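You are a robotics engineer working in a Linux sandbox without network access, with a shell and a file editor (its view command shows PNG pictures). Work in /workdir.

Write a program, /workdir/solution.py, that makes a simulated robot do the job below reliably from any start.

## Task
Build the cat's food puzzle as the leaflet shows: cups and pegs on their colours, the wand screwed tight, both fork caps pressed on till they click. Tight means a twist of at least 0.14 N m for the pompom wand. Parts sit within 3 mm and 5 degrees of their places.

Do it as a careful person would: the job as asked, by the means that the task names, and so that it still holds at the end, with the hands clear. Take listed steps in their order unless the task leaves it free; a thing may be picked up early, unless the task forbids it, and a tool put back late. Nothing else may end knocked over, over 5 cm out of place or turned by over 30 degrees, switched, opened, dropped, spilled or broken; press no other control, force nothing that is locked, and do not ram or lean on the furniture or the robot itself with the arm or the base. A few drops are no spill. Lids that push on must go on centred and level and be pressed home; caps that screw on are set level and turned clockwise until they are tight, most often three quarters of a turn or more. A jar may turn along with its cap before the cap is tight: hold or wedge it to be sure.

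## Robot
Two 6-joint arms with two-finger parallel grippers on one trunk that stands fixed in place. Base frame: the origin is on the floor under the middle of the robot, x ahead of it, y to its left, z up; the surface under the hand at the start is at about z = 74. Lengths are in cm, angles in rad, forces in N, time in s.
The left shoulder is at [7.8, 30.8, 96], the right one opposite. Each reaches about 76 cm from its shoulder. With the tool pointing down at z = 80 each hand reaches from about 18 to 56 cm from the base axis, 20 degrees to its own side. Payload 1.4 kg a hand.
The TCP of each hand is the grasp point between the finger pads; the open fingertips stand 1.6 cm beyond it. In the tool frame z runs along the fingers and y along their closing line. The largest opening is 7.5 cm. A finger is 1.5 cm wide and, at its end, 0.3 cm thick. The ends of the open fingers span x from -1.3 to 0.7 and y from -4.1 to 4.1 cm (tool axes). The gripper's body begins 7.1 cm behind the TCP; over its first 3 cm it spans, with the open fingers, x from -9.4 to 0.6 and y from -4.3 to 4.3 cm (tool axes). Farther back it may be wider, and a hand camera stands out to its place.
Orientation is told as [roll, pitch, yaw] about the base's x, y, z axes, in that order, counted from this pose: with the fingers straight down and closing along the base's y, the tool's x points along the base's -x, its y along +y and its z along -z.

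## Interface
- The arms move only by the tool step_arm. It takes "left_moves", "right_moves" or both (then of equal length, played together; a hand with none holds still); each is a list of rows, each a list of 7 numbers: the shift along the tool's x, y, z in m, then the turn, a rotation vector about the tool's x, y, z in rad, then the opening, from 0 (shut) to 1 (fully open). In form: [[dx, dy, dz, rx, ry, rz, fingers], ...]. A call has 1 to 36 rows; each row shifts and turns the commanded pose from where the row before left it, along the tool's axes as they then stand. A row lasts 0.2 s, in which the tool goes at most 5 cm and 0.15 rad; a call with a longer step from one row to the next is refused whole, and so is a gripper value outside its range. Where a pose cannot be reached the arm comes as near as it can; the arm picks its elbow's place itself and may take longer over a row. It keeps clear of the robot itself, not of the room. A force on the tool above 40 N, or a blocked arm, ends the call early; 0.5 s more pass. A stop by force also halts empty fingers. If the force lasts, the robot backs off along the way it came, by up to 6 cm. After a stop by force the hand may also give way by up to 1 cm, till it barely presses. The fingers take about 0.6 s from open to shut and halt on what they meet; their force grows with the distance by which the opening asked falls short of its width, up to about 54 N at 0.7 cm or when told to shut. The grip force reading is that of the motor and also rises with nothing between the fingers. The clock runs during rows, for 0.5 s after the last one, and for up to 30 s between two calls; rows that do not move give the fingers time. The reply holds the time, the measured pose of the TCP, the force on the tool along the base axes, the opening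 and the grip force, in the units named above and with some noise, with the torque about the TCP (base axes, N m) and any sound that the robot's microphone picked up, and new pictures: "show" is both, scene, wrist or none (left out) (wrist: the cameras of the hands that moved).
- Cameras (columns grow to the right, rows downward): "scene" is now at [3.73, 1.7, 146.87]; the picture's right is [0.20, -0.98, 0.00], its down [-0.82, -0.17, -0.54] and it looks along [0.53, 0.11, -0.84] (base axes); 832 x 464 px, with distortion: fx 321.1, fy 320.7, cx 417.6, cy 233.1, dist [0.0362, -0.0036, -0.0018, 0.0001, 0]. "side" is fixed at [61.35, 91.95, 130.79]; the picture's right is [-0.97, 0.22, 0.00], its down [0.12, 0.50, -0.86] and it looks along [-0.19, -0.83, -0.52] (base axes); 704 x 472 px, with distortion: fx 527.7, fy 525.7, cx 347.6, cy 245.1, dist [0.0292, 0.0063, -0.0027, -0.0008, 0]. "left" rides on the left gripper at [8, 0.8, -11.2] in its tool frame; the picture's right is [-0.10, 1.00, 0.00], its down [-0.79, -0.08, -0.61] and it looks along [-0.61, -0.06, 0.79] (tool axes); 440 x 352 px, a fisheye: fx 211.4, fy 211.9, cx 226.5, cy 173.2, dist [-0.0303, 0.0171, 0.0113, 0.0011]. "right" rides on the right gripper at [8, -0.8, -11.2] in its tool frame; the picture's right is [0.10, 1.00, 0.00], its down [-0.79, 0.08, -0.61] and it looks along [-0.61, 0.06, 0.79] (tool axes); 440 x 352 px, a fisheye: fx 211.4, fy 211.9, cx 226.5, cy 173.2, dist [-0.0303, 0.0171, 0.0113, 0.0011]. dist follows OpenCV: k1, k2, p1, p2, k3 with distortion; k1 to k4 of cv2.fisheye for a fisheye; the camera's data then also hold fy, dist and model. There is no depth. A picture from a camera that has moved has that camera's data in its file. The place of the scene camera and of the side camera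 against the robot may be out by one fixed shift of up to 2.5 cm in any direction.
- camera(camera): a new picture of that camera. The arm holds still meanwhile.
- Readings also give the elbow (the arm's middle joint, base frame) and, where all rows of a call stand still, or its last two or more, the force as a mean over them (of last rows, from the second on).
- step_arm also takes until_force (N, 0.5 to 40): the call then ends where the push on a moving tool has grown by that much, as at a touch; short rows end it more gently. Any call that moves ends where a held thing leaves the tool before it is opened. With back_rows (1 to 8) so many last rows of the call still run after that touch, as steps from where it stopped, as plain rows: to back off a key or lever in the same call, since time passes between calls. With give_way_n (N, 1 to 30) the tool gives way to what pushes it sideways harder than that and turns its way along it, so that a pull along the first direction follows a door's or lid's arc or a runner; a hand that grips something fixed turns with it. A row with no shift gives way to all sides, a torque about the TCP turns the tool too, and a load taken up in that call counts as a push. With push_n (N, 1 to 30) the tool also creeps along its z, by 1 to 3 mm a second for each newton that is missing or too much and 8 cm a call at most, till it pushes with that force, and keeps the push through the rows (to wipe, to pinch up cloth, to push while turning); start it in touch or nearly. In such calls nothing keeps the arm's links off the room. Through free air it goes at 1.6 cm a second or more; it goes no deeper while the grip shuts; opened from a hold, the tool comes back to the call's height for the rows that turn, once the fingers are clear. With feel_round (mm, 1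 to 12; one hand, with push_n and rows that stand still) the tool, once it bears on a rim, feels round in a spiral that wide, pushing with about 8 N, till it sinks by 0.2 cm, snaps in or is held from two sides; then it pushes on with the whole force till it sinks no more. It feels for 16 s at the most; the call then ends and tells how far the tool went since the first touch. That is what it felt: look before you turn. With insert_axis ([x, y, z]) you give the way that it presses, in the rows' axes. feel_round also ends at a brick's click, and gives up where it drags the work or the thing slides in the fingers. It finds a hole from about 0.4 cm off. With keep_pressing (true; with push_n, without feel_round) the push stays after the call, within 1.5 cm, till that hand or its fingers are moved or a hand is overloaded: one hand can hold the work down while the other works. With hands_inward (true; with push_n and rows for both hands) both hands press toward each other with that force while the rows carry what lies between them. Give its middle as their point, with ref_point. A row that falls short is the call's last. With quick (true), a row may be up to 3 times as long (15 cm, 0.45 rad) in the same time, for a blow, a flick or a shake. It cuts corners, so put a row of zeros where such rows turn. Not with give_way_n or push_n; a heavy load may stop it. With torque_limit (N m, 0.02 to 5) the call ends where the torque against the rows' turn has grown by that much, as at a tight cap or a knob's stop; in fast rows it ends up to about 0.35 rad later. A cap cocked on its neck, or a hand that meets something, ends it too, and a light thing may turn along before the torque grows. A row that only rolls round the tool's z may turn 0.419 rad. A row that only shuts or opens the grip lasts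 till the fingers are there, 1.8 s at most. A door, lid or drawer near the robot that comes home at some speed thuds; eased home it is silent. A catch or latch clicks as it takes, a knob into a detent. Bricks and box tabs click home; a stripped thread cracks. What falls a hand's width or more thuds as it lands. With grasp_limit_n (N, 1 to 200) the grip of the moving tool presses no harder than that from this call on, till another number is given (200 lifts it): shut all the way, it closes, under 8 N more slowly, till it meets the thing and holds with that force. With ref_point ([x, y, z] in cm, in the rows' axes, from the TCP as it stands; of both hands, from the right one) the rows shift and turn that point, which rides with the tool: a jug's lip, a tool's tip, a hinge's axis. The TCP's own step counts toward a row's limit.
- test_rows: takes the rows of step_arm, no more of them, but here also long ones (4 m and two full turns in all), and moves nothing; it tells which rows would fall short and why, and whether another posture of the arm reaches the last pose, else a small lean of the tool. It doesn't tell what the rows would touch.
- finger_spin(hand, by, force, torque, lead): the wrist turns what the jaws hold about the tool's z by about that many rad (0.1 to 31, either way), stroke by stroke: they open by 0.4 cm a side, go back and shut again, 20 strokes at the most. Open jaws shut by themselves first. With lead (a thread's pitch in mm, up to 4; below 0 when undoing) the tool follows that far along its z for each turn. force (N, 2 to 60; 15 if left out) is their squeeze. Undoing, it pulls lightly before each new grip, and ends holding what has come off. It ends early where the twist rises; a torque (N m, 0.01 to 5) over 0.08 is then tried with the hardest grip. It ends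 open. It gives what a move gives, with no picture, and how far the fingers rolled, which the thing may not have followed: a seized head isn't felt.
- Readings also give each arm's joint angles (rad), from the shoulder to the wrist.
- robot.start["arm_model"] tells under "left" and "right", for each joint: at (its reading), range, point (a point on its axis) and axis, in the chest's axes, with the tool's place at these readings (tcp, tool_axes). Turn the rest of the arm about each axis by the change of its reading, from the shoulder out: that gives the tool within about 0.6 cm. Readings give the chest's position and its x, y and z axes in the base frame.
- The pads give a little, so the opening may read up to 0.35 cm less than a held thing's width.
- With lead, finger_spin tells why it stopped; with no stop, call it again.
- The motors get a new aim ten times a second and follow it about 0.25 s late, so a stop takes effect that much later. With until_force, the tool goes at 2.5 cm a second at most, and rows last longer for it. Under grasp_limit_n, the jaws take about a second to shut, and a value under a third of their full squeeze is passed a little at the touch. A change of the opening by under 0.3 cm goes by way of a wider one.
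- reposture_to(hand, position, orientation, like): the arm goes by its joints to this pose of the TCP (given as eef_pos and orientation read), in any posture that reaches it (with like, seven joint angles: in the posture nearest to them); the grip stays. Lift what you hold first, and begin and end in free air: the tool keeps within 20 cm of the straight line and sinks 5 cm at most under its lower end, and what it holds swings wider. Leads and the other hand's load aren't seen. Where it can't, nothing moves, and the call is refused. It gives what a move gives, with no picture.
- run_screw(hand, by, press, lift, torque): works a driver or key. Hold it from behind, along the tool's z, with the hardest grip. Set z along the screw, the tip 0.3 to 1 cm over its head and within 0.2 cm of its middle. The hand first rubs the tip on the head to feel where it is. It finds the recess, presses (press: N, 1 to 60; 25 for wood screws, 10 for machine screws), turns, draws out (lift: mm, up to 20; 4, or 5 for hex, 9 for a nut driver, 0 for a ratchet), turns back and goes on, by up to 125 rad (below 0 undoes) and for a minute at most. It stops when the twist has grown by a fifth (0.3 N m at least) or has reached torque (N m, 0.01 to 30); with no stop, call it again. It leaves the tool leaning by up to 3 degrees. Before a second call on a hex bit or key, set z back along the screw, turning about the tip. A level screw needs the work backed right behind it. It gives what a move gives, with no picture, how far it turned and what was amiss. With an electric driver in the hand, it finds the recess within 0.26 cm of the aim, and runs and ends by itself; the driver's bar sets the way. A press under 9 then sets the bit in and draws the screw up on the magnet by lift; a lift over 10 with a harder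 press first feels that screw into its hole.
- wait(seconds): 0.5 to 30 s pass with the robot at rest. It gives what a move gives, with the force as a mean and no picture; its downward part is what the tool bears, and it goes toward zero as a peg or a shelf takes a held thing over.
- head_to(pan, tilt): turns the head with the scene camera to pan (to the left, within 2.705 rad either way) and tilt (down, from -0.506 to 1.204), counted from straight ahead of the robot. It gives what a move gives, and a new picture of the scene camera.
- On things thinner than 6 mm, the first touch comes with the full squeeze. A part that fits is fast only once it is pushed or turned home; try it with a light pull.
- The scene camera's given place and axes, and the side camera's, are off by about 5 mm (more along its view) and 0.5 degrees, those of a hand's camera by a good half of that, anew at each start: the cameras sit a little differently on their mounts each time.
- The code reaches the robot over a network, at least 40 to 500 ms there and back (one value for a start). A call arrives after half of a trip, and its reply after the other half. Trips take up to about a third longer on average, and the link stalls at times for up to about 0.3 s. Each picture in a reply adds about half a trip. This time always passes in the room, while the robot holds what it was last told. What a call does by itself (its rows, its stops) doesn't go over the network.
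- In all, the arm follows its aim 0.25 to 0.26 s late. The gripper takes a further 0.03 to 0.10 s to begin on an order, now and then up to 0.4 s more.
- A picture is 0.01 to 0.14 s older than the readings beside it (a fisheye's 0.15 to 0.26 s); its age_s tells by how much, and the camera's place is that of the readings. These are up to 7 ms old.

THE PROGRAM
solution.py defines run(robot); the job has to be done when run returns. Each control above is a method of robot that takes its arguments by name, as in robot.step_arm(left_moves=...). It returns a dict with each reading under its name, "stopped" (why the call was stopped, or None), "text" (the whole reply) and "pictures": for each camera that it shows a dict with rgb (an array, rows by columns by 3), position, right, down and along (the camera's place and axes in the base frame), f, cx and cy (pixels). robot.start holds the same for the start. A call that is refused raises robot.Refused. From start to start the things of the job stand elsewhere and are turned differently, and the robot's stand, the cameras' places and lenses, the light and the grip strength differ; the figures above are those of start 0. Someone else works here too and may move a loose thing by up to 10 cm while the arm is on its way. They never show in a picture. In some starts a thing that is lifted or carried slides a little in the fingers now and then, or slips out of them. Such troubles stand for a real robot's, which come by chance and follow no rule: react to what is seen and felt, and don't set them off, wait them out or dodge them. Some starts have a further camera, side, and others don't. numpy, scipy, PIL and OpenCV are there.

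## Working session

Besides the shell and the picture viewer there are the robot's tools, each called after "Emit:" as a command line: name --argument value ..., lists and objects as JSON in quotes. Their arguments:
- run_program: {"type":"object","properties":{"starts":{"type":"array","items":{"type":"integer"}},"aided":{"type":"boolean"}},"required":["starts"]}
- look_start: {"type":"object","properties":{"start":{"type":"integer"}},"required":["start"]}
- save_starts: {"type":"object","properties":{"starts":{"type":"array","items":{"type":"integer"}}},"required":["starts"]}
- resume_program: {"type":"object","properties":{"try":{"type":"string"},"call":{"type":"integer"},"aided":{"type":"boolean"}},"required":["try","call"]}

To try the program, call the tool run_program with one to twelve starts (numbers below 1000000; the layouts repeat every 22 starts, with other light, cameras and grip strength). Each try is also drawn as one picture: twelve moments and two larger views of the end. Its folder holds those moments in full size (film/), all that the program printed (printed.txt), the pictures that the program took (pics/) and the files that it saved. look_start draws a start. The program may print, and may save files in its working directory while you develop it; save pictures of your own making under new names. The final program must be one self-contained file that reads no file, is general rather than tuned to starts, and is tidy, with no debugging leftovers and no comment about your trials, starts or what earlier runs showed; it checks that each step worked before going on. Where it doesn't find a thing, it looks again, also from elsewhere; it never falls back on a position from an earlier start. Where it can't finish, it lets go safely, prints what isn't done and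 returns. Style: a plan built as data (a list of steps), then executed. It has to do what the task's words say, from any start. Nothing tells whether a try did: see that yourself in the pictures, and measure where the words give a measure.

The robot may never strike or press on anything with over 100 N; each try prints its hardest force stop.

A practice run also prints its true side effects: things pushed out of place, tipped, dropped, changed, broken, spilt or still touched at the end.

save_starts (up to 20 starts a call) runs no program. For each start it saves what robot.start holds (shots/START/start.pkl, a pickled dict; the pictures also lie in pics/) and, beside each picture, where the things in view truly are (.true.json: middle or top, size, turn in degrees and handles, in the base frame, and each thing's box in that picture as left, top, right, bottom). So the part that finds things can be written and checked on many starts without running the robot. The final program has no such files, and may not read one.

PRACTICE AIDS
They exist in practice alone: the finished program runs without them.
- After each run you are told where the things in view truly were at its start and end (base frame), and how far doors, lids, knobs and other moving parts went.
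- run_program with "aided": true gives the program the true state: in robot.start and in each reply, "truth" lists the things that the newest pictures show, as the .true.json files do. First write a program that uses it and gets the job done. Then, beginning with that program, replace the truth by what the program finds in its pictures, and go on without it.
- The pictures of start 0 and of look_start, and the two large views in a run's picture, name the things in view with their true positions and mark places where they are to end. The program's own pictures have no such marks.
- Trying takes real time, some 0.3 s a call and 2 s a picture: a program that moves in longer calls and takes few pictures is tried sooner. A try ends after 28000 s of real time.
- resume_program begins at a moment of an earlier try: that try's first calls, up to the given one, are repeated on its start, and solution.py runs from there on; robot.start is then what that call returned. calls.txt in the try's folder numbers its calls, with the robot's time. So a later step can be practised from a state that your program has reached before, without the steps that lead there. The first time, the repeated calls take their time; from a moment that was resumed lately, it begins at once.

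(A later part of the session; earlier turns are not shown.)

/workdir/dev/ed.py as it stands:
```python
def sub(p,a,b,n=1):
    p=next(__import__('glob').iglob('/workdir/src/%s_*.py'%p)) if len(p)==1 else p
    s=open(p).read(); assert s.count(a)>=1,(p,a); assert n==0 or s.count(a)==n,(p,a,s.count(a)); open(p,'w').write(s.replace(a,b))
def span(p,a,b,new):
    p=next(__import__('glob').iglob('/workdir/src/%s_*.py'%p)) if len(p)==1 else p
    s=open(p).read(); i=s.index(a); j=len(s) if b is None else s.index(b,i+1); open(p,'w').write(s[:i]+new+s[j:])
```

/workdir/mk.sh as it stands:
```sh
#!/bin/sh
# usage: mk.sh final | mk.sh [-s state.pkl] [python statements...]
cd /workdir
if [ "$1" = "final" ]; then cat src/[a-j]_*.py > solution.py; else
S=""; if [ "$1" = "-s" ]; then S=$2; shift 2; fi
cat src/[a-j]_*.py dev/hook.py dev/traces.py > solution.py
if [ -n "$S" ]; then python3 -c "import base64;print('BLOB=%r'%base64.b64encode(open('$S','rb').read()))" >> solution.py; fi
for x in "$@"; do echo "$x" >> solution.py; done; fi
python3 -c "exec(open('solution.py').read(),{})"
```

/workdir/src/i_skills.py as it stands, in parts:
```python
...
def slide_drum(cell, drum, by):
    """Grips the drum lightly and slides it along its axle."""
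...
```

```bash
cd /workdir && ls && wc -l src/* && tail -c 3000 runs/043_start131/say.txt
```

```text
dev
lf
lg
mk.sh
pics
runs
shots
sk
solution.py
src
src_v0
start0
truth.py
v
   177 src/a_geometry.py
   223 src/b_shapes.py
   259 src/c_vision.py
   137 src/d_world.py
   206 src/e_find.py
   595 src/f_plan.py
   359 src/g_arm.py
   188 src/h_cell.py
   506 src/i_skills.py
   225 src/j_main.py
  2875 total
] w 6.34 0.1 
 450  936s      mv lag [-2.17 -4.72 -0.55] F [-0.9, 0.9, -0.2] Tq [-0.02, -0.02, -0.01] w 6.34 0.2 
 450  936s    = reach_in miss [-0.0 0.2 -0.0]d [-0.6 -0.1 -0.6]mm
 451  938s    mv lag [-1.61 -4.6   1.04] F [-0.5, 0.2, 0.6] Tq [0.0, -0.01, -0.05] w 4.4 9.4 
 451  938s    = look l good 265 bias [0.1 -0.0 0.2]d [0.6 1.6 -0.3]mm
 452  939s     mv lag [-2.24 -4.39  0.93] F [1.8, -0.8, 0.9] Tq [-0.04, 0.01, 0.0] w 4.36 9.0 
 453  940s     mv lag [-2.47 -3.89  0.84] F [2.5, -1.1, -0.1] Tq [-0.01, 0.0, -0.03] w 4.36 9.2 
 454  941s     mv lag [-2.96 -4.77  1.18] F [1.6, -1.1, 0.4] Tq [0.02, 0.02, 0.0] w 4.36 8.9 
 455  942s     mv lag [-2.73 -5.1   1.18] F [-1.6, 0.1, 0.3] Tq [0.0, 0.01, 0.02] w 4.36 8.5 
 456  942s     mv lag [-2.73 -5.11  1.19] F [-1.6, 0.0, 0.0] Tq [-0.01, -0.08, 0.0] w 4.36 8.8 
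 456  942s    = look l good 264 bias [0.0 -0.0 -0.0]d [0.1 -0.1 -0.1]mm
 457  943s     mv lag [-2.39 -5.26  1.28] F [1.4, -2.1, 1.1] Tq [0.01, 0.04, -0.02] w 4.39 9.1 
 458  944s     mv lag [-2.39 -5.26  1.38] F [2.0, -0.4, 0.3] Tq [-0.01, 0.02, -0.02] w 4.39 8.6 
 458  944s    = look l good 252 bias [0.0 -0.0 -0.0]d [-0.0 -0.4 -0.1]mm
 459  946s    mv lag [-2.37 -5.73  0.96] F [1.2, -0.3, -0.7] Tq [0.01, -0.05, -0.01] w 6.29 0.2 
 460  947s    mv lag [-1.33 -5.42  3.9 ] F [-0.7, 0.5, 0.1] Tq [0.0, -0.01, -0.03] w 6.29 0.1 
 462  958s    mv lag [-2.12 -4.45 -0.79] F [-0.5, 0.4, 0.5] Tq [0.04, 0.0, -0.02] w 1.05 0.0 
 462  958s    = look l good 186 bias [-0.1 -0.0 -0.2]d [-0.4 -1.8 0.5]mm
 462  958s    = best_pose score 0.66 off 1.5 cos 0.00 far 17
 463  965s    mv lag [-1.68 -6.08  1.15] F [-0.8, 1.3, 0.1] Tq [0.03, -0.01, 0.01] w 1.05 0.1 
 463  965s    = look l good 310 bias [0.1 -0.0 0.0]d [0.3 0.7 -0.3]mm
 463  965s    = best_pose score 0.56 off 1.1 cos 0.11 far 15
 463  965s   = drum_offset 1.3 mm
 464  972s  mv lag [-4.23 -7.9   3.61] F [1.3, 1.0, -0.9] Tq [-0.01, 0.01, 0.03] w 1.05 0.1 
 464  972s  END cpu 10 wall 1068
      board wood (44.5 1.7 74.0 y-88 l0) 
      holder dark (53.5 -28.6 74.0 y-88 l0) 
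      leaflet paper (73.1 1.7 74.0 y2 l0) 
      wand fork (44.7 0.1 76.4 y-38 l0) F
      fork fork (48.9 15.5 75.2 y92 l0) F
      fork fork (49.4 4.5 75.2 y92 l0) F
      fence teal (48.2 -19.3 74.4 y-88 l0) holder
      fence teal (48.3 -23.2 74.4 y-88 l0) holder
      fence teal (48.5 -27.2 74.4 y-88 l0) holder
      tall peg orange (56.7 -19.0 74.4 y-88 l0) holder
      tall peg orange (57.0 -28.1 74.4 y-88 l0) holder
      tall peg orange (61.3 -21.1 74.4 y-88 l0) holder
      drum purple (49.1 10.0 81.2 y-88 l28) F
      cup red (36.0 27.0 74.0 y30 l0) 
      cup yellow (55.6 34.4 74.0 y-4 l0) 
      cup blue (46.6 23.1 74.0 y2 l0) 
      lid white (29.9 32.9 74.0 y3 l0) 
      lid white (44.3 31.1 74.0 y-0 l0) 
      lid white (60.5 50.1 74.0 y2 l0) 
      cap black (48.9 15.5 81.8 y-88 l0) F
      cap black (49.4 4.5 81.8 y-88 l0) F
      short peg green (67.6 -25.8 74.0 y1 l0) 
      short peg green (37.8 -38.3 74.0 y7 l0) 
```

```bash
cd /workdir && grep -n "def drum_offset" -A95 src/i_skills.py
```

```text
427:def drum_offset(cell, drum):
428-    """How far along its axle the drum lies from the middle between the forks, by two pictures from square to the axle."""
429-    world, offsets, weights = cell.world, [0.0], [1e-3]
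430-    axle, across = world.board.T[:3, :2].T
431-    spread = np.c_[np.r_[0.15 * axle, 0, 0, 0], np.r_[0, 0, 0, 0.3 * axle], np.r_[0, 0, 0, 0.05 * across], np.r_[0, 0, 0, 0.05 * UP]]
432-    for s in (1, -1):
433-        view = cell.close_view(drum.middle, world.board, 3 * UP + 2 * s * across)
434-        if view is not None:
435-            score, T = best_pose([view], drum, world.things(), [drum.T @ pose(rx(a * DEG)) for a in (0, 20, 40)], spread, 300)
436-            if score > 0.4:
437-                offsets.append((T - drum.T)[:3, 3] @ axle)
438-                weights.append(1 / (0.1 + (unit(drum.middle - view.eye) @ axle) ** 2))
439-    return np.average(offsets, weights=weights)
440-
441-
442-def slide_drum(cell, drum, by):
443-    """Grips the drum lightly and slides it along its axle."""
444-    world, board, grasps = cell.world, cell.world.board, fan(0, (0, 0, 0), 4.9, 1.4, tilts=(-15, 0, 15, 30, 40, 48, 55))
445-    choices = [Choice(world, side, "drum", Seat(board.T @ drum.fitted.local), grasps, world.obstacles(without=[drum])) for side in SIDE]
446-    (cost, g, s), choice = min(((c.best(), c) for c in choices), key=lambda entry: entry[0][0])
447-    if np.isinf(cost):
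448-        raise Changed("no hand has room to centre the drum")
449-    arm, G = cell.arms[choice.side], inv(board.T) @ choice.tools[g, s]
450-    back = headroom(drum, board.T @ G) * way_out(board.T @ G)
451-    arm.partner.park()
452-    arm.travel(shifted(board.T @ G, back), opening=6.3, look=True)
453-    arm.look(board, search=True)
454-    reach_in(arm, board.T @ G, back)
455-    arm.move(opening=0, still=1, grasp_limit_n=12, look=True)
456-    arm.look()
457-    goal = at(by, 0, 0) @ inv(board.T) @ arm.where()
458-    for _ in range(2):
459-        arm.settle(board.T @ goal, 0.05)
460-        arm.look()
461-    arm.move(opening=6.3, still=2)
462-    arm.move(shifted(arm.target(), back), pace=1.0)
463-
464-
465-def centre_drum(cell):
466-    """The drum has end play, and shifts as the caps go on: brings it to the middle between its forks."""
467-    drum = next(part for part in cell.world.parts if part.kind == "drum")
468-    for _ in range(3):
469-        if not drum.fitted or abs(offset := drum_offset(cell, drum)) < CENTRED:
470-            break
471-        slide_drum(cell, drum, -offset)
472-
473-
474-# ----------------------------------------------------------------------------- the board
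475-
476-FLEX = 0.9
477-
478-
479-def drag_board(cell, side, pinch, way):
480-    """Pinches a wall of one of the board's cup wells and draws the board along a way, bearing some of its weight. The board trails the hand by FLEX."""
481-    world, arm = cell.world, cell.arms[side]
482-    arm.travel(raised(world.board.T @ pinch, 3.5), opening=3.6, look=True)
483-    arm.look(world.board, search=True)
484-    reach_in(arm, world.board.T @ pinch, 3.5 * UP)
485-    arm.move(opening=0, still=1, grasp_limit_n=FULL_SQUEEZE)
486-    tools, done, pull, lift = [T @ pinch for T in way], 0, 7.0, 5.0
487-    end = tools[-1][:3, 3] + FLEX * unit((tools[-1] - tools[0])[:3, 3])
488-    for _ in range(24):
489-        here = arm.where()[:3, 3]
490-        done = min(range(len(tools)), key=lambda i: norm(tools[i][:3, 3] - here))
491-        left = (end - here) * (1, 1, 0)
492-        if norm(left) < 0.5 or pull > 30 or not 1.3 < arm.width < 2.8:
493-            break
494-        step = left * min(1.0, 1.5 / norm(left))
495-        T = pose(tools[min(done + 1, len(tools) - 1)][:3, :3], np.r_[(here + step)[:2], tools[0][2, 3]])
496-        if arm.move(arm.aim_to_push(T, pull * unit(left) + lift * UP, T[:3, 3]), pace=0.7):
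497-            break
498-        lift += 0.7 * np.clip(arm.force[2] + 5.0 - 12 * max(0.0, arm.where()[2, 3] - tools[0][2, 3]), -4, 4)
499-        pull += 2.0 * np.clip(0.8 - (arm.where()[:3, 3] - here) @ step / (step @ step), -0.5, 1)
500-    arm.ease()
501-    arm.move(opening=3.6, still=2)
502-    world.loosen(world.board, 0.7, 0.08, shifted(way[done], (arm.where() - tools[done])[:3, 3] * (1, 1, 0)))
503-    arm.rise(5)
504-    cell.close_view(world.board.middle, world.board)
505-
506-
```

```bash
cd /workdir && grep -n "CENTRED" src/* && python3 - <<'E'
import sys; sys.path.insert(0,'dev')
from ed import *
sub('i',"        slide_drum(cell, drum, -offset)\n","        slide_drum(cell, drum, -offset - np.sign(offset) * BACKLASH)\n")
E
sed -n 420,427p src/i_skills.py
```

```text
src/i_skills.py:424:CENTRED = 0.15
src/i_skills.py:469:        if not drum.fitted or abs(offset := drum_offset(cell, drum)) < CENTRED:


# ----------------------------------------------------------------------------- the drum

CENTRED = 0.15


def drum_offset(cell, drum):
```

```bash
cd /workdir && sed -i 's/^CENTRED = 0.15$/CENTRED, BACKLASH = 0.15, 0.06/' src/i_skills.py && ./mk.sh 'CAP=5000' && python3 -c "import ast;ast.parse(open('solution.py').read())" && tail -5 solution.py && grep -c BLOB solution.py; rm -rf /tmp/src_044; cp -r src /tmp/src_044
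```

```text
        co=carry_out; G_['carry_out']=lambda c,s:co(c,s) if s.name in ONLY else None
    try: _run(robot)
    except Exception: say(traceback.format_exc()); print(traceback.format_exc()[-130:])
    say('END cpu %.0f wall %.0f\n'%(time.process_time()-ST['cpu'],time.time()-ST['wall'])+layout(made[0].world)); dump(made[0],'st')
CAP=5000
3
```

```bash
cd /workdir && grep -n BLOB solution.py | cut -c1-200; ls -la solution.py
```

```text
2879:G_=globals(); ST={'n':0,'t':0,'depth':0,'cpu':time.process_time(),'wall':time.time()}; BLOB=None; ONLY=None; CAP=4800
3051:    if BLOB:
3052:        cell=restore(robot,base64.b64decode(BLOB)); G_['Cell'].__new__=lambda *a:cell; Cell.__init__=lambda *a:None; Cell.survey=lambda s:None
-rw-r--r-- 1 agent agent 158930 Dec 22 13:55 solution.py
```

Emit:
run_program --starts '[134,135,136,137,138,139,140,141,142,143,144,145]'

```text
start 134: the program ran to its end; ended at 2019 s after 889 calls; force stops 0; side effects: none; picture: runs/044_start134/film.png
truly, at the start (base frame, cm): puzzle board middle [54.5, 17.0, 75.6], turned -90.0 degrees; treat cup middle [35.3, 29.7, 75.5], turned -17.0 degrees; cup lid middle [43.1, 56.3, 75.5], turned -51.0 degrees; treat cup middle [52.4, 58.5, 75.5], turned 167.0 degrees; cup lid middle [47.6, 40.1, 75.5], turned 12.0 degrees; treat cup middle [33.5, 41.9, 75.5], turned -27.0 degrees; cup lid middle [73.0, 56.2, 75.5], turned -77.0 degrees; wavy fence middle [35.8, -9.5, 76.6], turned -66.0 degrees; wavy fence middle [37.5, -13.1, 76.6], turned -66.0 degrees; wavy fence middle [39.1, -16.8, 76.6], turned -66.0 degrees; tall peg middle [48.6, -6.2, 77.9], turned -66.0 degrees; tall peg middle [43.6, -6.0, 77.9], turned -66.0 degrees; tall peg middle [47.3,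 -14.4, 77.9], turned -66.0 degrees; short peg middle [38.4, 15.6, 76.2], turned -54.0 degrees; short peg middle [70.5, 14.2, 76.2], turned 69.0 degrees; drum fork middle [41.1, -21.3, 78.1], turned -66.0 degrees
truly, at the end (base frame, cm): puzzle board middle [41.5, 16.6, 75.6], turned -89.0 degrees; treat cup middle [34.8, 28.7, 76.7], turned -25.0 degrees; cup lid middle [34.8, 22.6, 79.0], turned -93.0 degrees; treat cup middle [34.8, 22.7, 76.7], turned 127.0 degrees; cup lid middle [34.8, 28.7, 79.0], turned -23.0 degrees; treat cup middle [34.9, 16.6, 76.7], turned -169.0 degrees; cup lid middle [34.9, 16.6, 79.0], turned -159.0 degrees; wavy fence middle [36.8, 9.9, 77.4], turned -90.0 degrees; wavy fence middle [36.9, 2.7, 77.4], turned -90.0 degrees; wavy fence middle [36.9, 6.3, 77.4], turned -89.0 degrees; tall peg middle [49.6, 7.5, 78.7], turned -39.0 degrees; tall peg middle [49.5, 11.8, 78.7], turned -58.0 degrees; tall peg middle [49.6, 3.1, 78.7], turned -50.0 degrees; short peg middle [45.2, 9.6, 77.5], turned -68.0 degrees; short peg middle [45.3, 5.2, 77.5], turned 59.0 degrees; drum fork middle [46.5, 19.2, 78.9], turned -89.0 degrees
the puzzle is built

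start 135: the program ran to its end; ended at 1721 s after 805 calls; force stops 0; side effects: none; picture: runs/044_start135/film.png
truly, at the start (base frame, cm): puzzle board middle [54.1, 8.1, 75.6], turned -84.0 degrees; treat cup middle [51.7, 38.9, 75.5], turned -31.0 degrees; cup lid middle [43.9, 29.4, 75.5], turned -16.0 degrees; treat cup middle [73.2, 47.7, 75.5], turned -96.0 degrees; cup lid middle [55.2, 49.1, 75.5], turned 104.0 degrees; treat cup middle [33.5, 20.4, 75.5], turned -108.0 degrees; cup lid middle [43.7, 45.5, 75.5], turned -69.0 degrees; wavy fence middle [38.4, -19.7, 76.6], turned -83.0 degrees; wavy fence middle [38.9, -23.6, 76.6], turned -83.0 degrees; wavy fence middle [39.4, -27.6, 76.6], turned -83.0 degrees; tall peg middle [51.6, -20.4, 77.9], turned -83.0 degrees; tall peg middle [46.9, -18.6, 77.9], turned -83.0 degrees; tall peg middle [48.0, -27.8, 77.9], turned -83.0 degrees; short peg middle [72.4, -21.4, 76.2], turned 25.0 degrees; short peg middle [50.1, -11.8, 74.8], turned -171.0 degrees; drum fork middle [40.0, -32.6, 78.1], turned -83.0 degrees
truly, at the end (base frame, cm): puzzle board middle [50.0, 7.8, 75.6], turned -86.0 degrees; treat cup middle [42.5, 19.4, 76.7], turned -50.0 degrees; cup lid middle [42.5, 19.5, 79.0], turned -31.0 degrees; treat cup middle [43.0, 13.5, 76.7], turned -128.0 degrees; cup lid middle [43.4, 7.6, 79.0], turned 8.0 degrees; treat cup middle [43.4, 7.5, 76.7], turned 157.0 degrees; cup lid middle [43.0, 13.6, 79.0], turned -93.0 degrees; wavy fence middle [45.7, 0.8, 77.4], turned -86.0 degrees; wavy fence middle [46.2, -6.3, 77.4], turned -86.0 degrees; wavy fence middle [46.0, -2.8, 77.4], turned -86.0 degrees; tall peg middle [59.0, -5.2, 78.7], turned -66.0 degrees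; tall peg middle [58.4, 3.6, 78.7], turned -57.0 degrees; tall peg middle [58.7, -0.8, 78.7], turned -56.0 degrees; short peg middle [54.2, 1.1, 77.5], turned 61.0 degrees; short peg middle [54.4, -3.3, 77.5], turned -100.0 degrees; drum fork middle [54.0, 21.6, 78.9], turned -86.0 degrees
the puzzle is built

start 136: the program ran to its end; ended at 1782 s after 798 calls; force stops 0; side effects: none; picture: runs/044_start136/film.png
truly, at the start (base frame, cm): puzzle board middle [44.4, 0.6, 75.6], turned 2.0 degrees; treat cup middle [28.3, 21.4, 75.5], turned -96.0 degrees; cup lid middle [54.9, 19.7, 75.5], turned -29.0 degrees; treat cup middle [23.8, 30.4, 75.5], turned 46.0 degrees; cup lid middle [36.3, 18.7, 75.5], turned 125.0 degrees; treat cup middle [29.6, 38.8, 75.5], turned 50.0 degrees; cup lid middle [53.9, 30.0, 75.5], turned 147.0 degrees; wavy fence middle [38.4, -26.6, 76.6], turned -66.0 degrees; wavy fence middle [40.1, -30.3, 76.6], turned -66.0 degrees; wavy fence middle [41.7, -33.9, 76.6], turned -66.0 degrees; tall peg middle [51.2, -23.4, 77.9], turned -66.0 degrees; tall peg middle [46.2, -23.1, 77.9], turned -66.0 degrees; tall peg middle [49.9, -31.5, 77.9], turned -66.0 degrees; short peg middle [71.1, -42.3, 76.2], turned -42.0 degrees; short peg middle [59.5, -26.5, 74.8], turned -58.0 degrees; drum fork middle [43.7, -38.5, 78.1], turned -66.0 degrees
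truly, at the end (base frame, cm): puzzle board middle [38.8, 0.2, 75.6], turned -22.0 degrees; treat cup middle [25.0, -1.5, 76.7], turned -139.0 degrees; cup lid middle [36.2, -5.9, 79.0], turned -72.0 degrees; treat cup middle [30.6, -3.7, 76.7], turned 52.0 degrees; cup lid middle [25.0, -1.5, 79.0], turned 87.0 degrees; treat cup middle [36.2, -5.9, 76.7], turned -113.0 degrees; cup lid middle [30.6, -3.7, 79.0], turned 95.0 degrees; wavy fence middle [46.5, -8.0, 77.4], turned -22.0 degrees; wavy fence middle [43.1, -6.8, 77.4], turned -22.0 degrees; wavy fence middle [49.8, -9.4, 77.4], turned -22.0 degrees; tall peg middle [50.2, 4.2, 78.7], turned -12.0 degrees; tall peg middle [46.1, 5.8, 78.7], turned -11.0 degrees; tall peg middle [54.4, 2.6, 78.7], turned -12.0 degrees; short peg middle [46.6, 1.0, 77.5], turned 59.0 degrees; short peg middle [50.7, -0.8, 77.5], turned -68.0 degrees; drum fork middle [28.0, 9.8, 78.9], turned -22.0 degrees
the puzzle is built

start 137: the program ran to its end; ended at 1898 s after 819 calls; force stops 0; side effects: none; picture: runs/044_start137/film.png
truly, at the start (base frame, cm): puzzle board middle [54.2, 19.3, 75.6], turned -88.0 degrees; treat cup middle [40.7, 41.0, 75.5], turned -61.0 degrees; cup lid middle [67.9, 58.1, 75.5], turned 109.0 degrees; treat cup middle [49.4, 40.5, 75.5], turned 116.0 degrees; cup lid middle [39.4, 64.0, 75.5], turned 149.0 degrees; treat cup middle [34.0, 12.3, 75.5], turned -48.0 degrees; cup lid middle [53.5, 48.9, 75.5], turned -13.0 degrees; wavy fence middle [38.1, -4.8, 76.6], turned -91.0 degrees; wavy fence middle [38.0, -8.8, 76.6], turned -91.0 degrees; wavy fence middle [37.9, -12.8, 76.6], turned -91.0 degrees; tall peg middle [51.0, -7.4, 77.9], turned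 -91.0 degrees; tall peg middle [46.6, -5.0, 77.9], turned -91.0 degrees; tall peg middle [46.4, -14.2, 77.9], turned -91.0 degrees; short peg middle [57.1, -1.0, 76.2], turned -12.0 degrees; short peg middle [65.7, -1.4, 76.2], turned 82.0 degrees; drum fork middle [37.8, -17.8, 78.1], turned -91.0 degrees
truly, at the end (base frame, cm): puzzle board middle [49.3, 17.8, 75.6], turned -74.0 degrees; treat cup middle [39.5, 27.6, 76.7], turned -101.0 degrees; cup lid middle [42.9, 16.1, 79.0], turned 57.0 degrees; treat cup middle [41.2, 21.8, 76.7], turned 71.0 degrees; cup lid middle [39.4, 27.6, 79.0], turned 100.0 degrees; treat cup middle [42.9, 16.1, 76.7], turned -111.0 degrees; cup lid middle [41.2, 21.8, 79.0], turned -50.0 degrees; wavy fence middle [47.5, 6.6, 77.4], turned -74.0 degrees; wavy fence middle [48.6, 3.2, 77.4], turned -74.0 degrees; wavy fence middle [46.5, 10.1, 77.4], turned -74.0 degrees; tall peg middle [59.5, 11.2, 78.7], turned -43.0 degrees; tall peg middle [58.3, 15.4, 78.7], turned -73.0 degrees; tall peg middle [60.8, 7.0, 78.7], turned -34.0 degrees; short peg middle [55.9, 7.9, 77.5], turned -7.0 degrees; short peg middle [54.7, 12.1, 77.5], turned 90.0 degrees; drum fork middle [53.4, 21.7, 78.9], turned -74.0 degrees
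the puzzle is built

start 138: the program ran to its end; ended at 1701 s after 769 calls; force stops 0; side effects: none; picture: runs/044_start138/film.png
truly, at the start (base frame, cm): puzzle board middle [44.8, 22.8, 75.6], turned 179.0 degrees; treat cup middle [66.1, 35.1, 75.5], turned -172.0 degrees; cup lid middle [69.8, 50.2, 75.5], turned -77.0 degrees; treat cup middle [45.6, 40.5, 75.5], turned -171.0 degrees; cup lid middle [29.1, 43.6, 75.5], turned 78.0 degrees; treat cup middle [38.3, 67.3, 75.5], turned -4.0 degrees; cup lid middle [60.1, 55.0, 75.5], turned 115.0 degrees; wavy fence middle [44.3, -11.2, 76.6], turned -74.0 degrees; wavy fence middle [45.4, -15.0, 76.6], turned -74.0 degrees; wavy fence middle [46.6, -18.8, 76.6], turned -74.0 degrees; tall peg middle [57.4, -9.7, 77.9], turned -74.0 degrees; tall peg middle [52.5, -8.8, 77.9], turned -74.0 degrees; tall peg middle [55.1, -17.6, 77.9], turned -74.0 degrees; short peg middle [45.0, 0.5, 76.2], turned -22.0 degrees; short peg middle [37.7, 9.5, 76.2], turned -90.0 degrees; drum fork middle [48.0, -23.6, 78.1], turned -74.0 degrees
truly, at the end (base frame, cm): puzzle board middle [44.8, 22.8, 75.6], turned 179.0 degrees; treat cup middle [57.2, 29.1, 76.7], turned 178.0 degrees; cup lid middle [45.2, 29.4, 79.0], turned -116.0 degrees; treat cup middle [51.2, 29.3, 76.7], turned -128.0 degrees; cup lid middle [57.2, 29.1, 79.0], turned 20.0 degrees; treat cup middle [45.2, 29.4, 76.7], turned -156.0 degrees; cup lid middle [51.3, 29.3, 79.0], turned 87.0 degrees; wavy fence middle [38.3, 27.7, 77.4], turned 179.0 degrees; wavy fence middle [31.1, 27.8, 77.4], turned -1.0 degrees; wavy fence middle [34.7, 27.7, 77.4], turned -2.0 degrees; tall peg middle [31.1, 15.0, 78.7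], turned -42.0 degrees; tall peg middle [35.4, 14.9, 78.7], turned -43.0 degrees; tall peg middle [39.8, 14.8, 78.7], turned -41.0 degrees; short peg middle [33.3, 19.4, 77.5], turned -5.0 degrees; short peg middle [37.7, 19.4, 77.5], turned -95.0 degrees; drum fork middle [47.3, 17.7, 78.9], turned -1.0 degrees
the puzzle is built

start 139: the program ran to its end; ended at 1727 s after 866 calls; force stops 0; side effects: none; picture: runs/044_start139/film.png
truly, at the start (base frame, cm): puzzle board middle [59.7, 1.7, 75.6], turned -94.0 degrees; treat cup middle [57.4, 42.3, 75.5], turned 5.0 degrees; cup lid middle [51.1, 25.9, 75.5], turned -10.0 degrees; treat cup middle [35.3, 39.1, 75.5], turned -13.0 degrees; cup lid middle [45.8, 50.5, 75.5], turned 173.0 degrees; treat cup middle [62.9, 50.0, 75.5], turned 156.0 degrees; cup lid middle [48.9, 42.6, 75.5], turned 63.0 degrees; wavy fence middle [46.1, -24.5, 76.6], turned -83.0 degrees; wavy fence middle [46.5, -28.5, 76.6], turned -83.0 degrees; wavy fence middle [47.0, -32.5, 76.6], turned -83.0 degrees; tall peg middle [59.3, -25.3, 77.9], turned -83.0 degrees; tall peg middle [54.5, -23.5, 77.9], turned -83.0 degrees; tall peg middle [55.6, -32.7, 77.9], turned -83.0 degrees; short peg middle [41.2, -13.4, 76.2], turned 51.0 degrees; short peg middle [74.1, -41.7, 76.2], turned 100.0 degrees; drum fork middle [47.6, -37.4, 78.1], turned -83.0 degrees
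truly, at the end (base frame, cm): puzzle board middle [52.6, -1.1, 75.6], turned -73.0 degrees; treat cup middle [42.8, 8.7, 76.7], turned -39.0 degrees; cup lid middle [44.5, 2.9, 79.0], turned -38.0 degrees; treat cup middle [44.5, 3.0, 76.7], turned 8.0 degrees; cup lid middle [46.2, -2.7, 79.0], turned 81.0 degrees; treat cup middle [46.2, -2.8, 76.7], turned 102.0 degrees; cup lid middle [42.8, 8.7, 79.0], turned -13.0 degrees; wavy fence middle [49.9, -8.8, 77.4], turned -73.0 degrees; wavy fence middle [50.9, -12.3, 77.4], turned -74.0 degrees; wavy fence middle [52.0, -15.8, 77.4], turned -73.0 degrees; tall peg middle [64.2, -11.8, 78.7], turned -73.0 degrees; tall peg middle [63.0, -7.6, 78.7], turned -63.0 degrees; tall peg middle [61.7, -3.4, 78.7], turned -32.0 degrees; short peg middle [58.1, -6.8, 77.5], turned 56.0 degrees; short peg middle [59.3, -11.1, 77.5], turned 127.0 degrees; drum fork middle [53.5, 13.3, 78.9], turned -73.0 degrees
the puzzle is built

start 140: the program ran to its end; ended at 1579 s after 742 calls; force stops 0; side effects: none; picture: runs/044_start140/film.png
truly, at the start (base frame, cm): puzzle board middle [46.9, -5.7, 75.6], turned 179.0 degrees; treat cup middle [59.1, 31.0, 75.5], turned -22.0 degrees; cup lid middle [51.0, 37.6, 75.5], turned -35.0 degrees; treat cup middle [39.1, 15.1, 75.5], turned -161.0 degrees; cup lid middle [27.6, 25.2, 75.5], turned -48.0 degrees; treat cup middle [31.3, 12.7, 75.5], turned -156.0 degrees; cup lid middle [45.3, 47.0, 75.5], turned -167.0 degrees; wavy fence middle [47.9, -25.8, 76.6], turned -88.0 degrees; wavy fence middle [48.0, -29.8, 76.6], turned -88.0 degrees; wavy fence middle [48.2, -33.8, 76.6], turned -88.0 degrees; tall peg middle [60.9, -27.6, 77.9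], turned -88.0 degrees; tall peg middle [56.4, -25.5, 77.9], turned -88.0 degrees; tall peg middle [56.7, -34.7, 77.9], turned -88.0 degrees; short peg middle [37.1, -20.2, 76.2], turned 136.0 degrees; short peg middle [67.1, -47.4, 76.2], turned -64.0 degrees; drum fork middle [48.4, -38.8, 78.1], turned -88.0 degrees
truly, at the end (base frame, cm): puzzle board middle [46.9, -5.7, 75.6], turned 179.0 degrees; treat cup middle [59.3, 0.6, 76.7], turned -58.0 degrees; cup lid middle [53.3, 0.8, 79.0], turned -71.0 degrees; treat cup middle [53.2, 0.8, 76.7], turned -163.0 degrees; cup lid middle [47.1, 0.9, 79.0], turned -23.0 degrees; treat cup middle [47.2, 0.9, 76.7], turned -175.0 degrees; cup lid middle [59.3, 0.6, 79.0], turned 139.0 degrees; wavy fence middle [36.7, -0.6, 77.4], turned -1.0 degrees; wavy fence middle [40.3, -0.8, 77.4], turned -1.0 degrees; wavy fence middle [33.2, -0.6, 77.4], turned -1.0 degrees; tall peg middle [33.1, -13.4, 78.7], turned -61.0 degrees; tall peg middle [41.9, -13.6, 78.7], turned -82.0 degrees; tall peg middle [37.5, -13.5, 78.7], turned -51.0 degrees; short peg middle [39.8, -9.1, 77.5], turned -123.0 degrees; short peg middle [35.4, -9.0, 77.5], turned -5.0 degrees; drum fork middle [60.3, -10.9, 78.9], turned -1.0 degrees
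the puzzle is built

start 141: the program ran to its end; ended at 1647 s after 758 calls; force stops 0; side effects: none; picture: runs/044_start141/film.png
truly, at the start (base frame, cm): puzzle board middle [47.0, 5.7, 75.6], turned 170.0 degrees; treat cup middle [21.9, 22.3, 75.5], turned -97.0 degrees; cup lid middle [53.5, 24.8, 75.5], turned 125.0 degrees; treat cup middle [22.2, 36.0, 75.5], turned -3.0 degrees; cup lid middle [51.1, 40.5, 75.5], turned 34.0 degrees; treat cup middle [43.4, 31.3, 75.5], turned 55.0 degrees; cup lid middle [74.1, 36.0, 75.5], turned -109.0 degrees; wavy fence middle [44.0, -12.9, 76.6], turned -99.0 degrees; wavy fence middle [43.3, -16.8, 76.6], turned -99.0 degrees; wavy fence middle [42.7, -20.8, 76.6], turned -99.0 degrees; tall peg middle [56.4, -17.2, 77.9], turned -99.0 degrees; tall peg middle [52.4, -14.2, 77.9], turned -99.0 degrees; tall peg middle [50.9, -23.3, 77.9], turned -99.0 degrees; short peg middle [32.6, -28.3, 74.8], turned -103.0 degrees; short peg middle [59.9, -43.0, 76.2], turned -89.0 degrees; drum fork middle [41.9, -25.7, 78.1], turned -99.0 degrees
truly, at the end (base frame, cm): puzzle board middle [39.5, 4.4, 75.6], turned -169.0 degrees; treat cup middle [50.2, 13.2, 76.7], turned -41.0 degrees; cup lid middle [44.3, 12.0, 79.0], turned 100.0 degrees; treat cup middle [44.3, 12.0, 76.7], turned -17.0 degrees; cup lid middle [50.2, 13.2, 79.0], turned -1.0 degrees; treat cup middle [38.5, 10.9, 76.7], turned 65.0 degrees; cup lid middle [38.6, 10.9, 79.0], turned -144.0 degrees; wavy fence middle [25.1, 6.4, 77.4], turned 11.0 degrees; wavy fence middle [28.6, 7.1, 77.4], turned 11.0 degrees; wavy fence middle [32.1, 7.8, 77.4], turned 11.0 degrees; tall peg middle [27.7, -6.0, 78.7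], turned -38.0 degrees; tall peg middle [32.0, -5.2, 78.7], turned -89.0 degrees; tall peg middle [36.4, -4.3, 78.7], turned -88.0 degrees; short peg middle [29.0, -1.3, 77.5], turned -134.0 degrees; short peg middle [33.4, -0.4, 77.5], turned -28.0 degrees; drum fork middle [43.1, 0.0, 78.9], turned -169.0 degrees
the puzzle is built

start 142: the program ran to its end; ended at 1886 s after 835 calls; force stops 0; side effects: none; picture: runs/044_start142/film.png
truly, at the start (base frame, cm): puzzle board middle [54.2, 10.9, 75.6], turned -84.0 degrees; treat cup middle [35.1, 23.7, 75.5], turned -86.0 degrees; cup lid middle [26.7, 20.4, 75.5], turned -108.0 degrees; treat cup middle [40.6, 59.7, 75.5], turned -85.0 degrees; cup lid middle [49.4, 60.2, 75.5], turned 51.0 degrees; treat cup middle [37.0, 52.1, 75.5], turned -25.0 degrees; cup lid middle [41.5, 38.5, 75.5], turned -57.0 degrees; wavy fence middle [47.9, -15.4, 76.6], turned -82.0 degrees; wavy fence middle [48.4, -19.4, 76.6], turned -82.0 degrees; wavy fence middle [49.0, -23.4, 76.6], turned -82.0 degrees; tall peg middle [61.1, -15.9, 77.9], turned -82.0 degrees; tall peg middle [56.3, -14.3, 77.9], turned -82.0 degrees; tall peg middle [57.6, -23.4, 77.9], turned -82.0 degrees; short peg middle [36.5, 9.9, 76.2], turned -106.0 degrees; short peg middle [29.5, -4.1, 76.2], turned -162.0 degrees; drum fork middle [49.7, -28.3, 78.1], turned -82.0 degrees
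truly, at the end (base frame, cm): puzzle board middle [50.7, 12.5, 75.6], turned -84.0 degrees; treat cup middle [42.9, 23.9, 76.7], turned -122.0 degrees; cup lid middle [43.5, 17.9, 79.0], turned -68.0 degrees; treat cup middle [43.5, 17.9, 76.7], turned -37.0 degrees; cup lid middle [44.1, 12.1, 79.0], turned -4.0 degrees; treat cup middle [44.1, 12.0, 76.7], turned -169.0 degrees; cup lid middle [42.9, 24.0, 79.0], turned -84.0 degrees; wavy fence middle [47.4, -1.7, 77.4], turned -84.0 degrees; wavy fence middle [47.0, 1.9, 77.4], turned -84.0 degrees; wavy fence middle [46.6, 5.5, 77.4], turned -84.0 degrees; tall peg middle [60.1, -0.2, 78.7], turned -74.0 degrees; tall peg middle [59.7, 4.2, 78.7], turned -64.0 degrees; tall peg middle [59.2, 8.6, 78.7], turned -44.0 degrees; short peg middle [55.1, 6.0, 77.5], turned -118.0 degrees; short peg middle [55.5, 1.6, 77.5], turned -137.0 degrees; drum fork middle [54.3, 26.6, 78.9], turned -84.0 degrees
the puzzle is built

start 143: the program ran to its end; ended at 2056 s after 818 calls; force stops 0; side effects: none; picture: runs/044_start143/film.png
truly, at the start (base frame, cm): puzzle board middle [58.1, 2.8, 75.6], turned -93.0 degrees; treat cup middle [53.9, 27.7, 75.5], turned 33.0 degrees; cup lid middle [37.1, 8.8, 75.5], turned -179.0 degrees; treat cup middle [37.5, 31.4, 75.5], turned -99.0 degrees; cup lid middle [51.4, 35.5, 75.5], turned 19.0 degrees; treat cup middle [36.6, -0.2, 75.5], turned 70.0 degrees; cup lid middle [36.8, 50.8, 75.5], turned 98.0 degrees; wavy fence middle [51.3, -21.3, 76.6], turned -86.0 degrees; wavy fence middle [51.5, -25.2, 76.6], turned -86.0 degrees; wavy fence middle [51.8, -29.2, 76.6], turned -86.0 degrees; tall peg middle [64.4, -22.7, 77.9], turned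 -86.0 degrees; tall peg middle [59.8, -20.7, 77.9], turned -86.0 degrees; tall peg middle [60.4, -29.9, 77.9], turned -86.0 degrees; short peg middle [64.2, -16.0, 74.8], turned -133.0 degrees; short peg middle [38.3, -20.8, 76.2], turned 39.0 degrees; drum fork middle [52.1, -34.2, 78.1], turned -86.0 degrees
truly, at the end (base frame, cm): puzzle board middle [53.1, 1.7, 75.6], turned -78.0 degrees; treat cup middle [44.0, 12.2, 76.7], turned 5.0 degrees; cup lid middle [44.0, 12.2, 79.0], turned 162.0 degrees; treat cup middle [45.3, 6.4, 76.7], turned 135.0 degrees; cup lid middle [46.7, 0.5, 79.0], turned -13.0 degrees; treat cup middle [46.6, 0.5, 76.7], turned 168.0 degrees; cup lid middle [45.3, 6.4, 79.0], turned 54.0 degrees; wavy fence middle [51.3, -12.8, 77.4], turned -78.0 degrees; wavy fence middle [49.8, -5.8, 77.4], turned -78.0 degrees; wavy fence middle [50.6, -9.3, 77.4], turned -78.0 degrees; tall peg middle [63.8, -9.9, 78.7], turned -68.0 degrees; tall peg middle [62.9, -5.6, 78.7], turned -78.0 degrees; tall peg middle [61.9, -1.2, 78.7], turned -48.0 degrees; short peg middle [59.1, -8.7, 77.5], turned -82.0 degrees; short peg middle [58.1, -4.3, 77.5], turned 66.0 degrees; drum fork middle [57.4, 5.4, 78.9], turned -78.0 degrees
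the puzzle is built

start 144: the program ran to its end; ended at 1672 s after 767 calls; force stops 0; side effects: none; picture: runs/044_start144/film.png
truly, at the start (base frame, cm): puzzle board middle [57.2, 11.6, 75.6], turned -95.0 degrees; treat cup middle [36.8, 7.3, 75.5], turned -55.0 degrees; cup lid middle [58.6, 46.1, 75.5], turned -74.0 degrees; treat cup middle [48.9, 49.7, 75.5], turned -133.0 degrees; cup lid middle [38.4, 60.0, 75.5], turned -165.0 degrees; treat cup middle [36.7, 34.6, 75.5], turned -100.0 degrees; cup lid middle [63.0, 33.4, 75.5], turned 158.0 degrees; wavy fence middle [47.5, -10.5, 76.6], turned -90.0 degrees; wavy fence middle [47.5, -14.5, 76.6], turned -90.0 degrees; wavy fence middle [47.5, -18.5, 76.6], turned -90.0 degrees; tall peg middle [60.5, -12.8, 77.9], turned -90.0 degrees; tall peg middle [56.0, -10.5, 77.9], turned -90.0 degrees; tall peg middle [56.0, -19.7, 77.9], turned -90.0 degrees; short peg middle [70.5, -23.8, 76.2], turned -170.0 degrees; short peg middle [36.8, -37.2, 76.2], turned 167.0 degrees; drum fork middle [47.5, -23.5, 78.1], turned -90.0 degrees
truly, at the end (base frame, cm): puzzle board middle [47.6, 12.1, 75.6], turned -94.0 degrees; treat cup middle [41.9, 24.8, 76.7], turned -50.0 degrees; cup lid middle [41.5, 18.7, 79.0], turned -106.0 degrees; treat cup middle [41.5, 18.8, 76.7], turned 163.0 degrees; cup lid middle [42.0, 24.8, 79.0], turned 133.0 degrees; treat cup middle [41.0, 12.8, 76.7], turned 129.0 degrees; cup lid middle [41.1, 12.8, 79.0], turned 133.0 degrees; wavy fence middle [41.7, -1.3, 77.4], turned -95.0 degrees; wavy fence middle [42.0, 2.3, 77.4], turned -94.0 degrees; wavy fence middle [42.3, 5.9, 77.4], turned -94.0 degrees; tall peg middle [54.6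, -2.1, 78.7], turned -84.0 degrees; tall peg middle [54.9, 2.4, 78.7], turned -69.0 degrees; tall peg middle [55.2, 6.8, 78.7], turned -65.0 degrees; short peg middle [50.4, 0.6, 77.5], turned -139.0 degrees; short peg middle [50.6, 4.9, 77.5], turned -147.0 degrees; drum fork middle [52.8, 14.4, 78.9], turned -94.0 degrees
the puzzle is built

start 145: the program ran to its end; ended at 1480 s after 724 calls; force stops 0; side effects: none; picture: runs/044_start145/film.png
truly, at the start (base frame, cm): puzzle board middle [39.5, 0.3, 75.6], turned 132.0 degrees; treat cup middle [47.3, 24.7, 75.5], turned -95.0 degrees; cup lid middle [40.2, 25.3, 75.5], turned 65.0 degrees; treat cup middle [27.8, 41.1, 75.5], turned 37.0 degrees; cup lid middle [60.7, 40.1, 75.5], turned -168.0 degrees; treat cup middle [30.1, 23.8, 75.5], turned -41.0 degrees; cup lid middle [40.6, 33.8, 75.5], turned 145.0 degrees; wavy fence middle [48.8, -30.4, 76.6], turned -87.0 degrees; wavy fence middle [49.0, -34.4, 76.6], turned -87.0 degrees; wavy fence middle [49.1, -38.4, 76.6], turned -87.0 degrees; tall peg middle [61.9, -32.1, 77.9], turned -87.0 degrees; tall peg middle [57.3, -30.0, 77.9], turned -87.0 degrees; tall peg middle [57.7, -39.2, 77.9], turned -87.0 degrees; short peg middle [61.9, -24.4, 76.2], turned -79.0 degrees; short peg middle [35.8, -25.0, 76.2], turned -115.0 degrees; drum fork middle [49.4, -43.4, 78.1], turned -87.0 degrees
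truly, at the end (base frame, cm): puzzle board middle [39.5, 0.3, 75.6], turned 132.0 degrees; treat cup middle [52.6, -4.3, 76.7], turned -121.0 degrees; cup lid middle [44.4, 4.6, 79.0], turned 33.0 degrees; treat cup middle [48.5, 0.2, 76.7], turned -72.0 degrees; cup lid middle [52.6, -4.3, 79.0], turned 145.0 degrees; treat cup middle [44.4, 4.6, 76.7], turned -1.0 degrees; cup lid middle [48.6, 0.2, 79.0], turned 99.0 degrees; wavy fence middle [38.6, 8.4, 77.4], turned -48.0 degrees; wavy fence middle [36.2, 11.1, 77.4], turned -48.0 degrees; wavy fence middle [33.7, 13.8, 77.4], turned -48.0 degrees; tall peg middle [24.4, 5.1, 78.7], turned 12.0 degrees; tall peg middle [30.3, -1.5, 78.7], turned -19.0 degrees; tall peg middle [27.4, 1.8, 78.7], turned -17.0 degrees; short peg middle [29.1, 6.4, 77.5], turned -21.0 degrees; short peg middle [32.1, 3.1, 77.5], turned -48.0 degrees; drum fork middle [37.5, -5.0, 78.9], turned -48.0 degrees
the puzzle is built
```

```bash
cd /workdir; for d in runs/044_*; do echo $d $(grep -a END $d/say.txt|cut -c1-120); grep -a -E '!!!!|next_carry.*none|LOOKFAIL|left the tool|force|drum_offset' $d/say.txt|cut -c1-200; echo "  snaps: $(grep -a -c -E 'heard:.*(snap|click)' $d/say.txt)  $(grep -a -h -i 'hardest' $d/*.txt | head -2 | cut -c1-200)"; done
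```

```text
runs/044_start134 889 2018s END cpu 134 wall 2357
 292  673s       ~ step_arm stopped in row 9 (left hand): the held thing left the tool; the commanded pose is now the measured one
 293  675s   recover !!!! Trouble: the cap slipped out of the fingers
 310  731s   recover !!!! Trouble: the cap slipped out of the fingers
 311  732s     ~ step_arm stopped in row 1 (left hand): the held thing left the tool; the commanded pose is now the measured one
 401  974s   = drum_offset -3.2 mm
 415 1006s   = drum_offset 3.3 mm
 429 1037s   = drum_offset 1.9 mm
 881 1974s   = drum_offset -0.3 mm
  snaps: 2  
runs/044_start135 805 1721s END cpu 119 wall 2104
 375  884s   = drum_offset -1.4 mm
 624 1319s   recover !!!! Changed: the cup lies elsewhere
 798 1681s   = drum_offset 0.4 mm
  snaps: 2  
runs/044_start136 798 1782s END cpu 144 wall 2210
 357  836s   = drum_offset 3.8 mm
 374  876s   = drum_offset -0.2 mm
 779 1696s   = drum_offset -0.3 mm
  snaps: 2  
runs/044_start137 819 1898s END cpu 114 wall 2241
 270  655s   recover !!!! Changed: the cap lies a little otherwise
 303  737s   = drum_offset 1.5 mm
 318  780s   = drum_offset -1.7 mm
 334  822s   = drum_offset 0.9 mm
 344  851s   recover !!!! Trouble: the short peg can't be brought over its place
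 568 1309s     LOOKFAIL right the board is not where it was
 576 1319s   recover !!!! Trouble: the hand with the fence was stopped
 808 1835s   = drum_offset 0.8 mm
  snaps: 2  
runs/044_start138 769 1701s END cpu 89 wall 2023
 350  793s   = drum_offset -3.4 mm
 365  833s   = drum_offset -0.5 mm
 758 1644s   = drum_offset -1.2 mm
  snaps: 2  
runs/044_start139 866 1727s END cpu 123 wall 2155
 241  550s   recover !!!! Changed: the drum lies a little otherwise
 403  843s   = drum_offset 2.4 mm
 427  890s   = drum_offset -0.9 mm
 459  950s   recover !!!! Changed: the short peg lies a little otherwise
 745 1449s   recover !!!! Changed: the lid lies elsewhere
 853 1655s   = drum_offset -0.5 mm
  snaps: 2  
runs/044_start140 742 1579s END cpu 98 wall 1871
 201  452s   recover !!!! Trouble: the cap does not click on
 309  676s   = drum_offset -1.8 mm
 325  713s   = drum_offset 1.1 mm
 728 1504s   = drum_offset 1.0 mm
  snaps: 2  
runs/044_start141 758 1647s END cpu 121 wall 2009
 281  680s   = drum_offset -0.8 mm
 729 1546s   = drum_offset -1.8 mm
 749 1599s   = drum_offset 0.7 mm
  snaps: 2  
runs/044_start142 835 1886s END cpu 121 wall 2193
 330  829s   recover !!!! Changed: the cap lies elsewhere
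 404  987s   = drum_offset -4.3 mm
 421 1023s   = drum_offset 1.7 mm
 437 1057s   = drum_offset 0.6 mm
 828 1842s   = drum_offset 1.1 mm
  snaps: 2  
runs/044_start143 818 2056s END cpu 191 wall 2412
 154  456s      ~ step_arm stopped in row 9 (right hand): the held thing left the tool; the commanded pose is now the measured one
 155  458s   recover !!!! Trouble: the fork slipped out of the fingers
 319  854s   = drum_offset -0.2 mm
 459 1227s   recover !!!! Changed: the short peg lies a little otherwise
 697 1712s   recover !!!! Changed: the lid lies elsewhere
 804 1971s   = drum_offset 1.5 mm
  snaps: 2  
runs/044_start144 767 1672s END cpu 105 wall 2053
 334  764s   = drum_offset 2.0 mm
 352  800s   = drum_offset -4.4 mm
 369  836s   = drum_offset -3.0 mm
 465 1014s      ~ step_arm stopped in row 7 (right hand): the held thing left the tool; the commanded pose is now the measured one
 466 1016s   recover !!!! Trouble: the tall peg slipped out of the fingers
 756 1614s   = drum_offset -0.3 mm
  snaps: 2  
runs/044_start145 724 1480s END cpu 97 wall 1826
 298  646s   = drum_offset 0.1 mm
 711 1415s   = drum_offset 0.6 mm
  snaps: 2  
```

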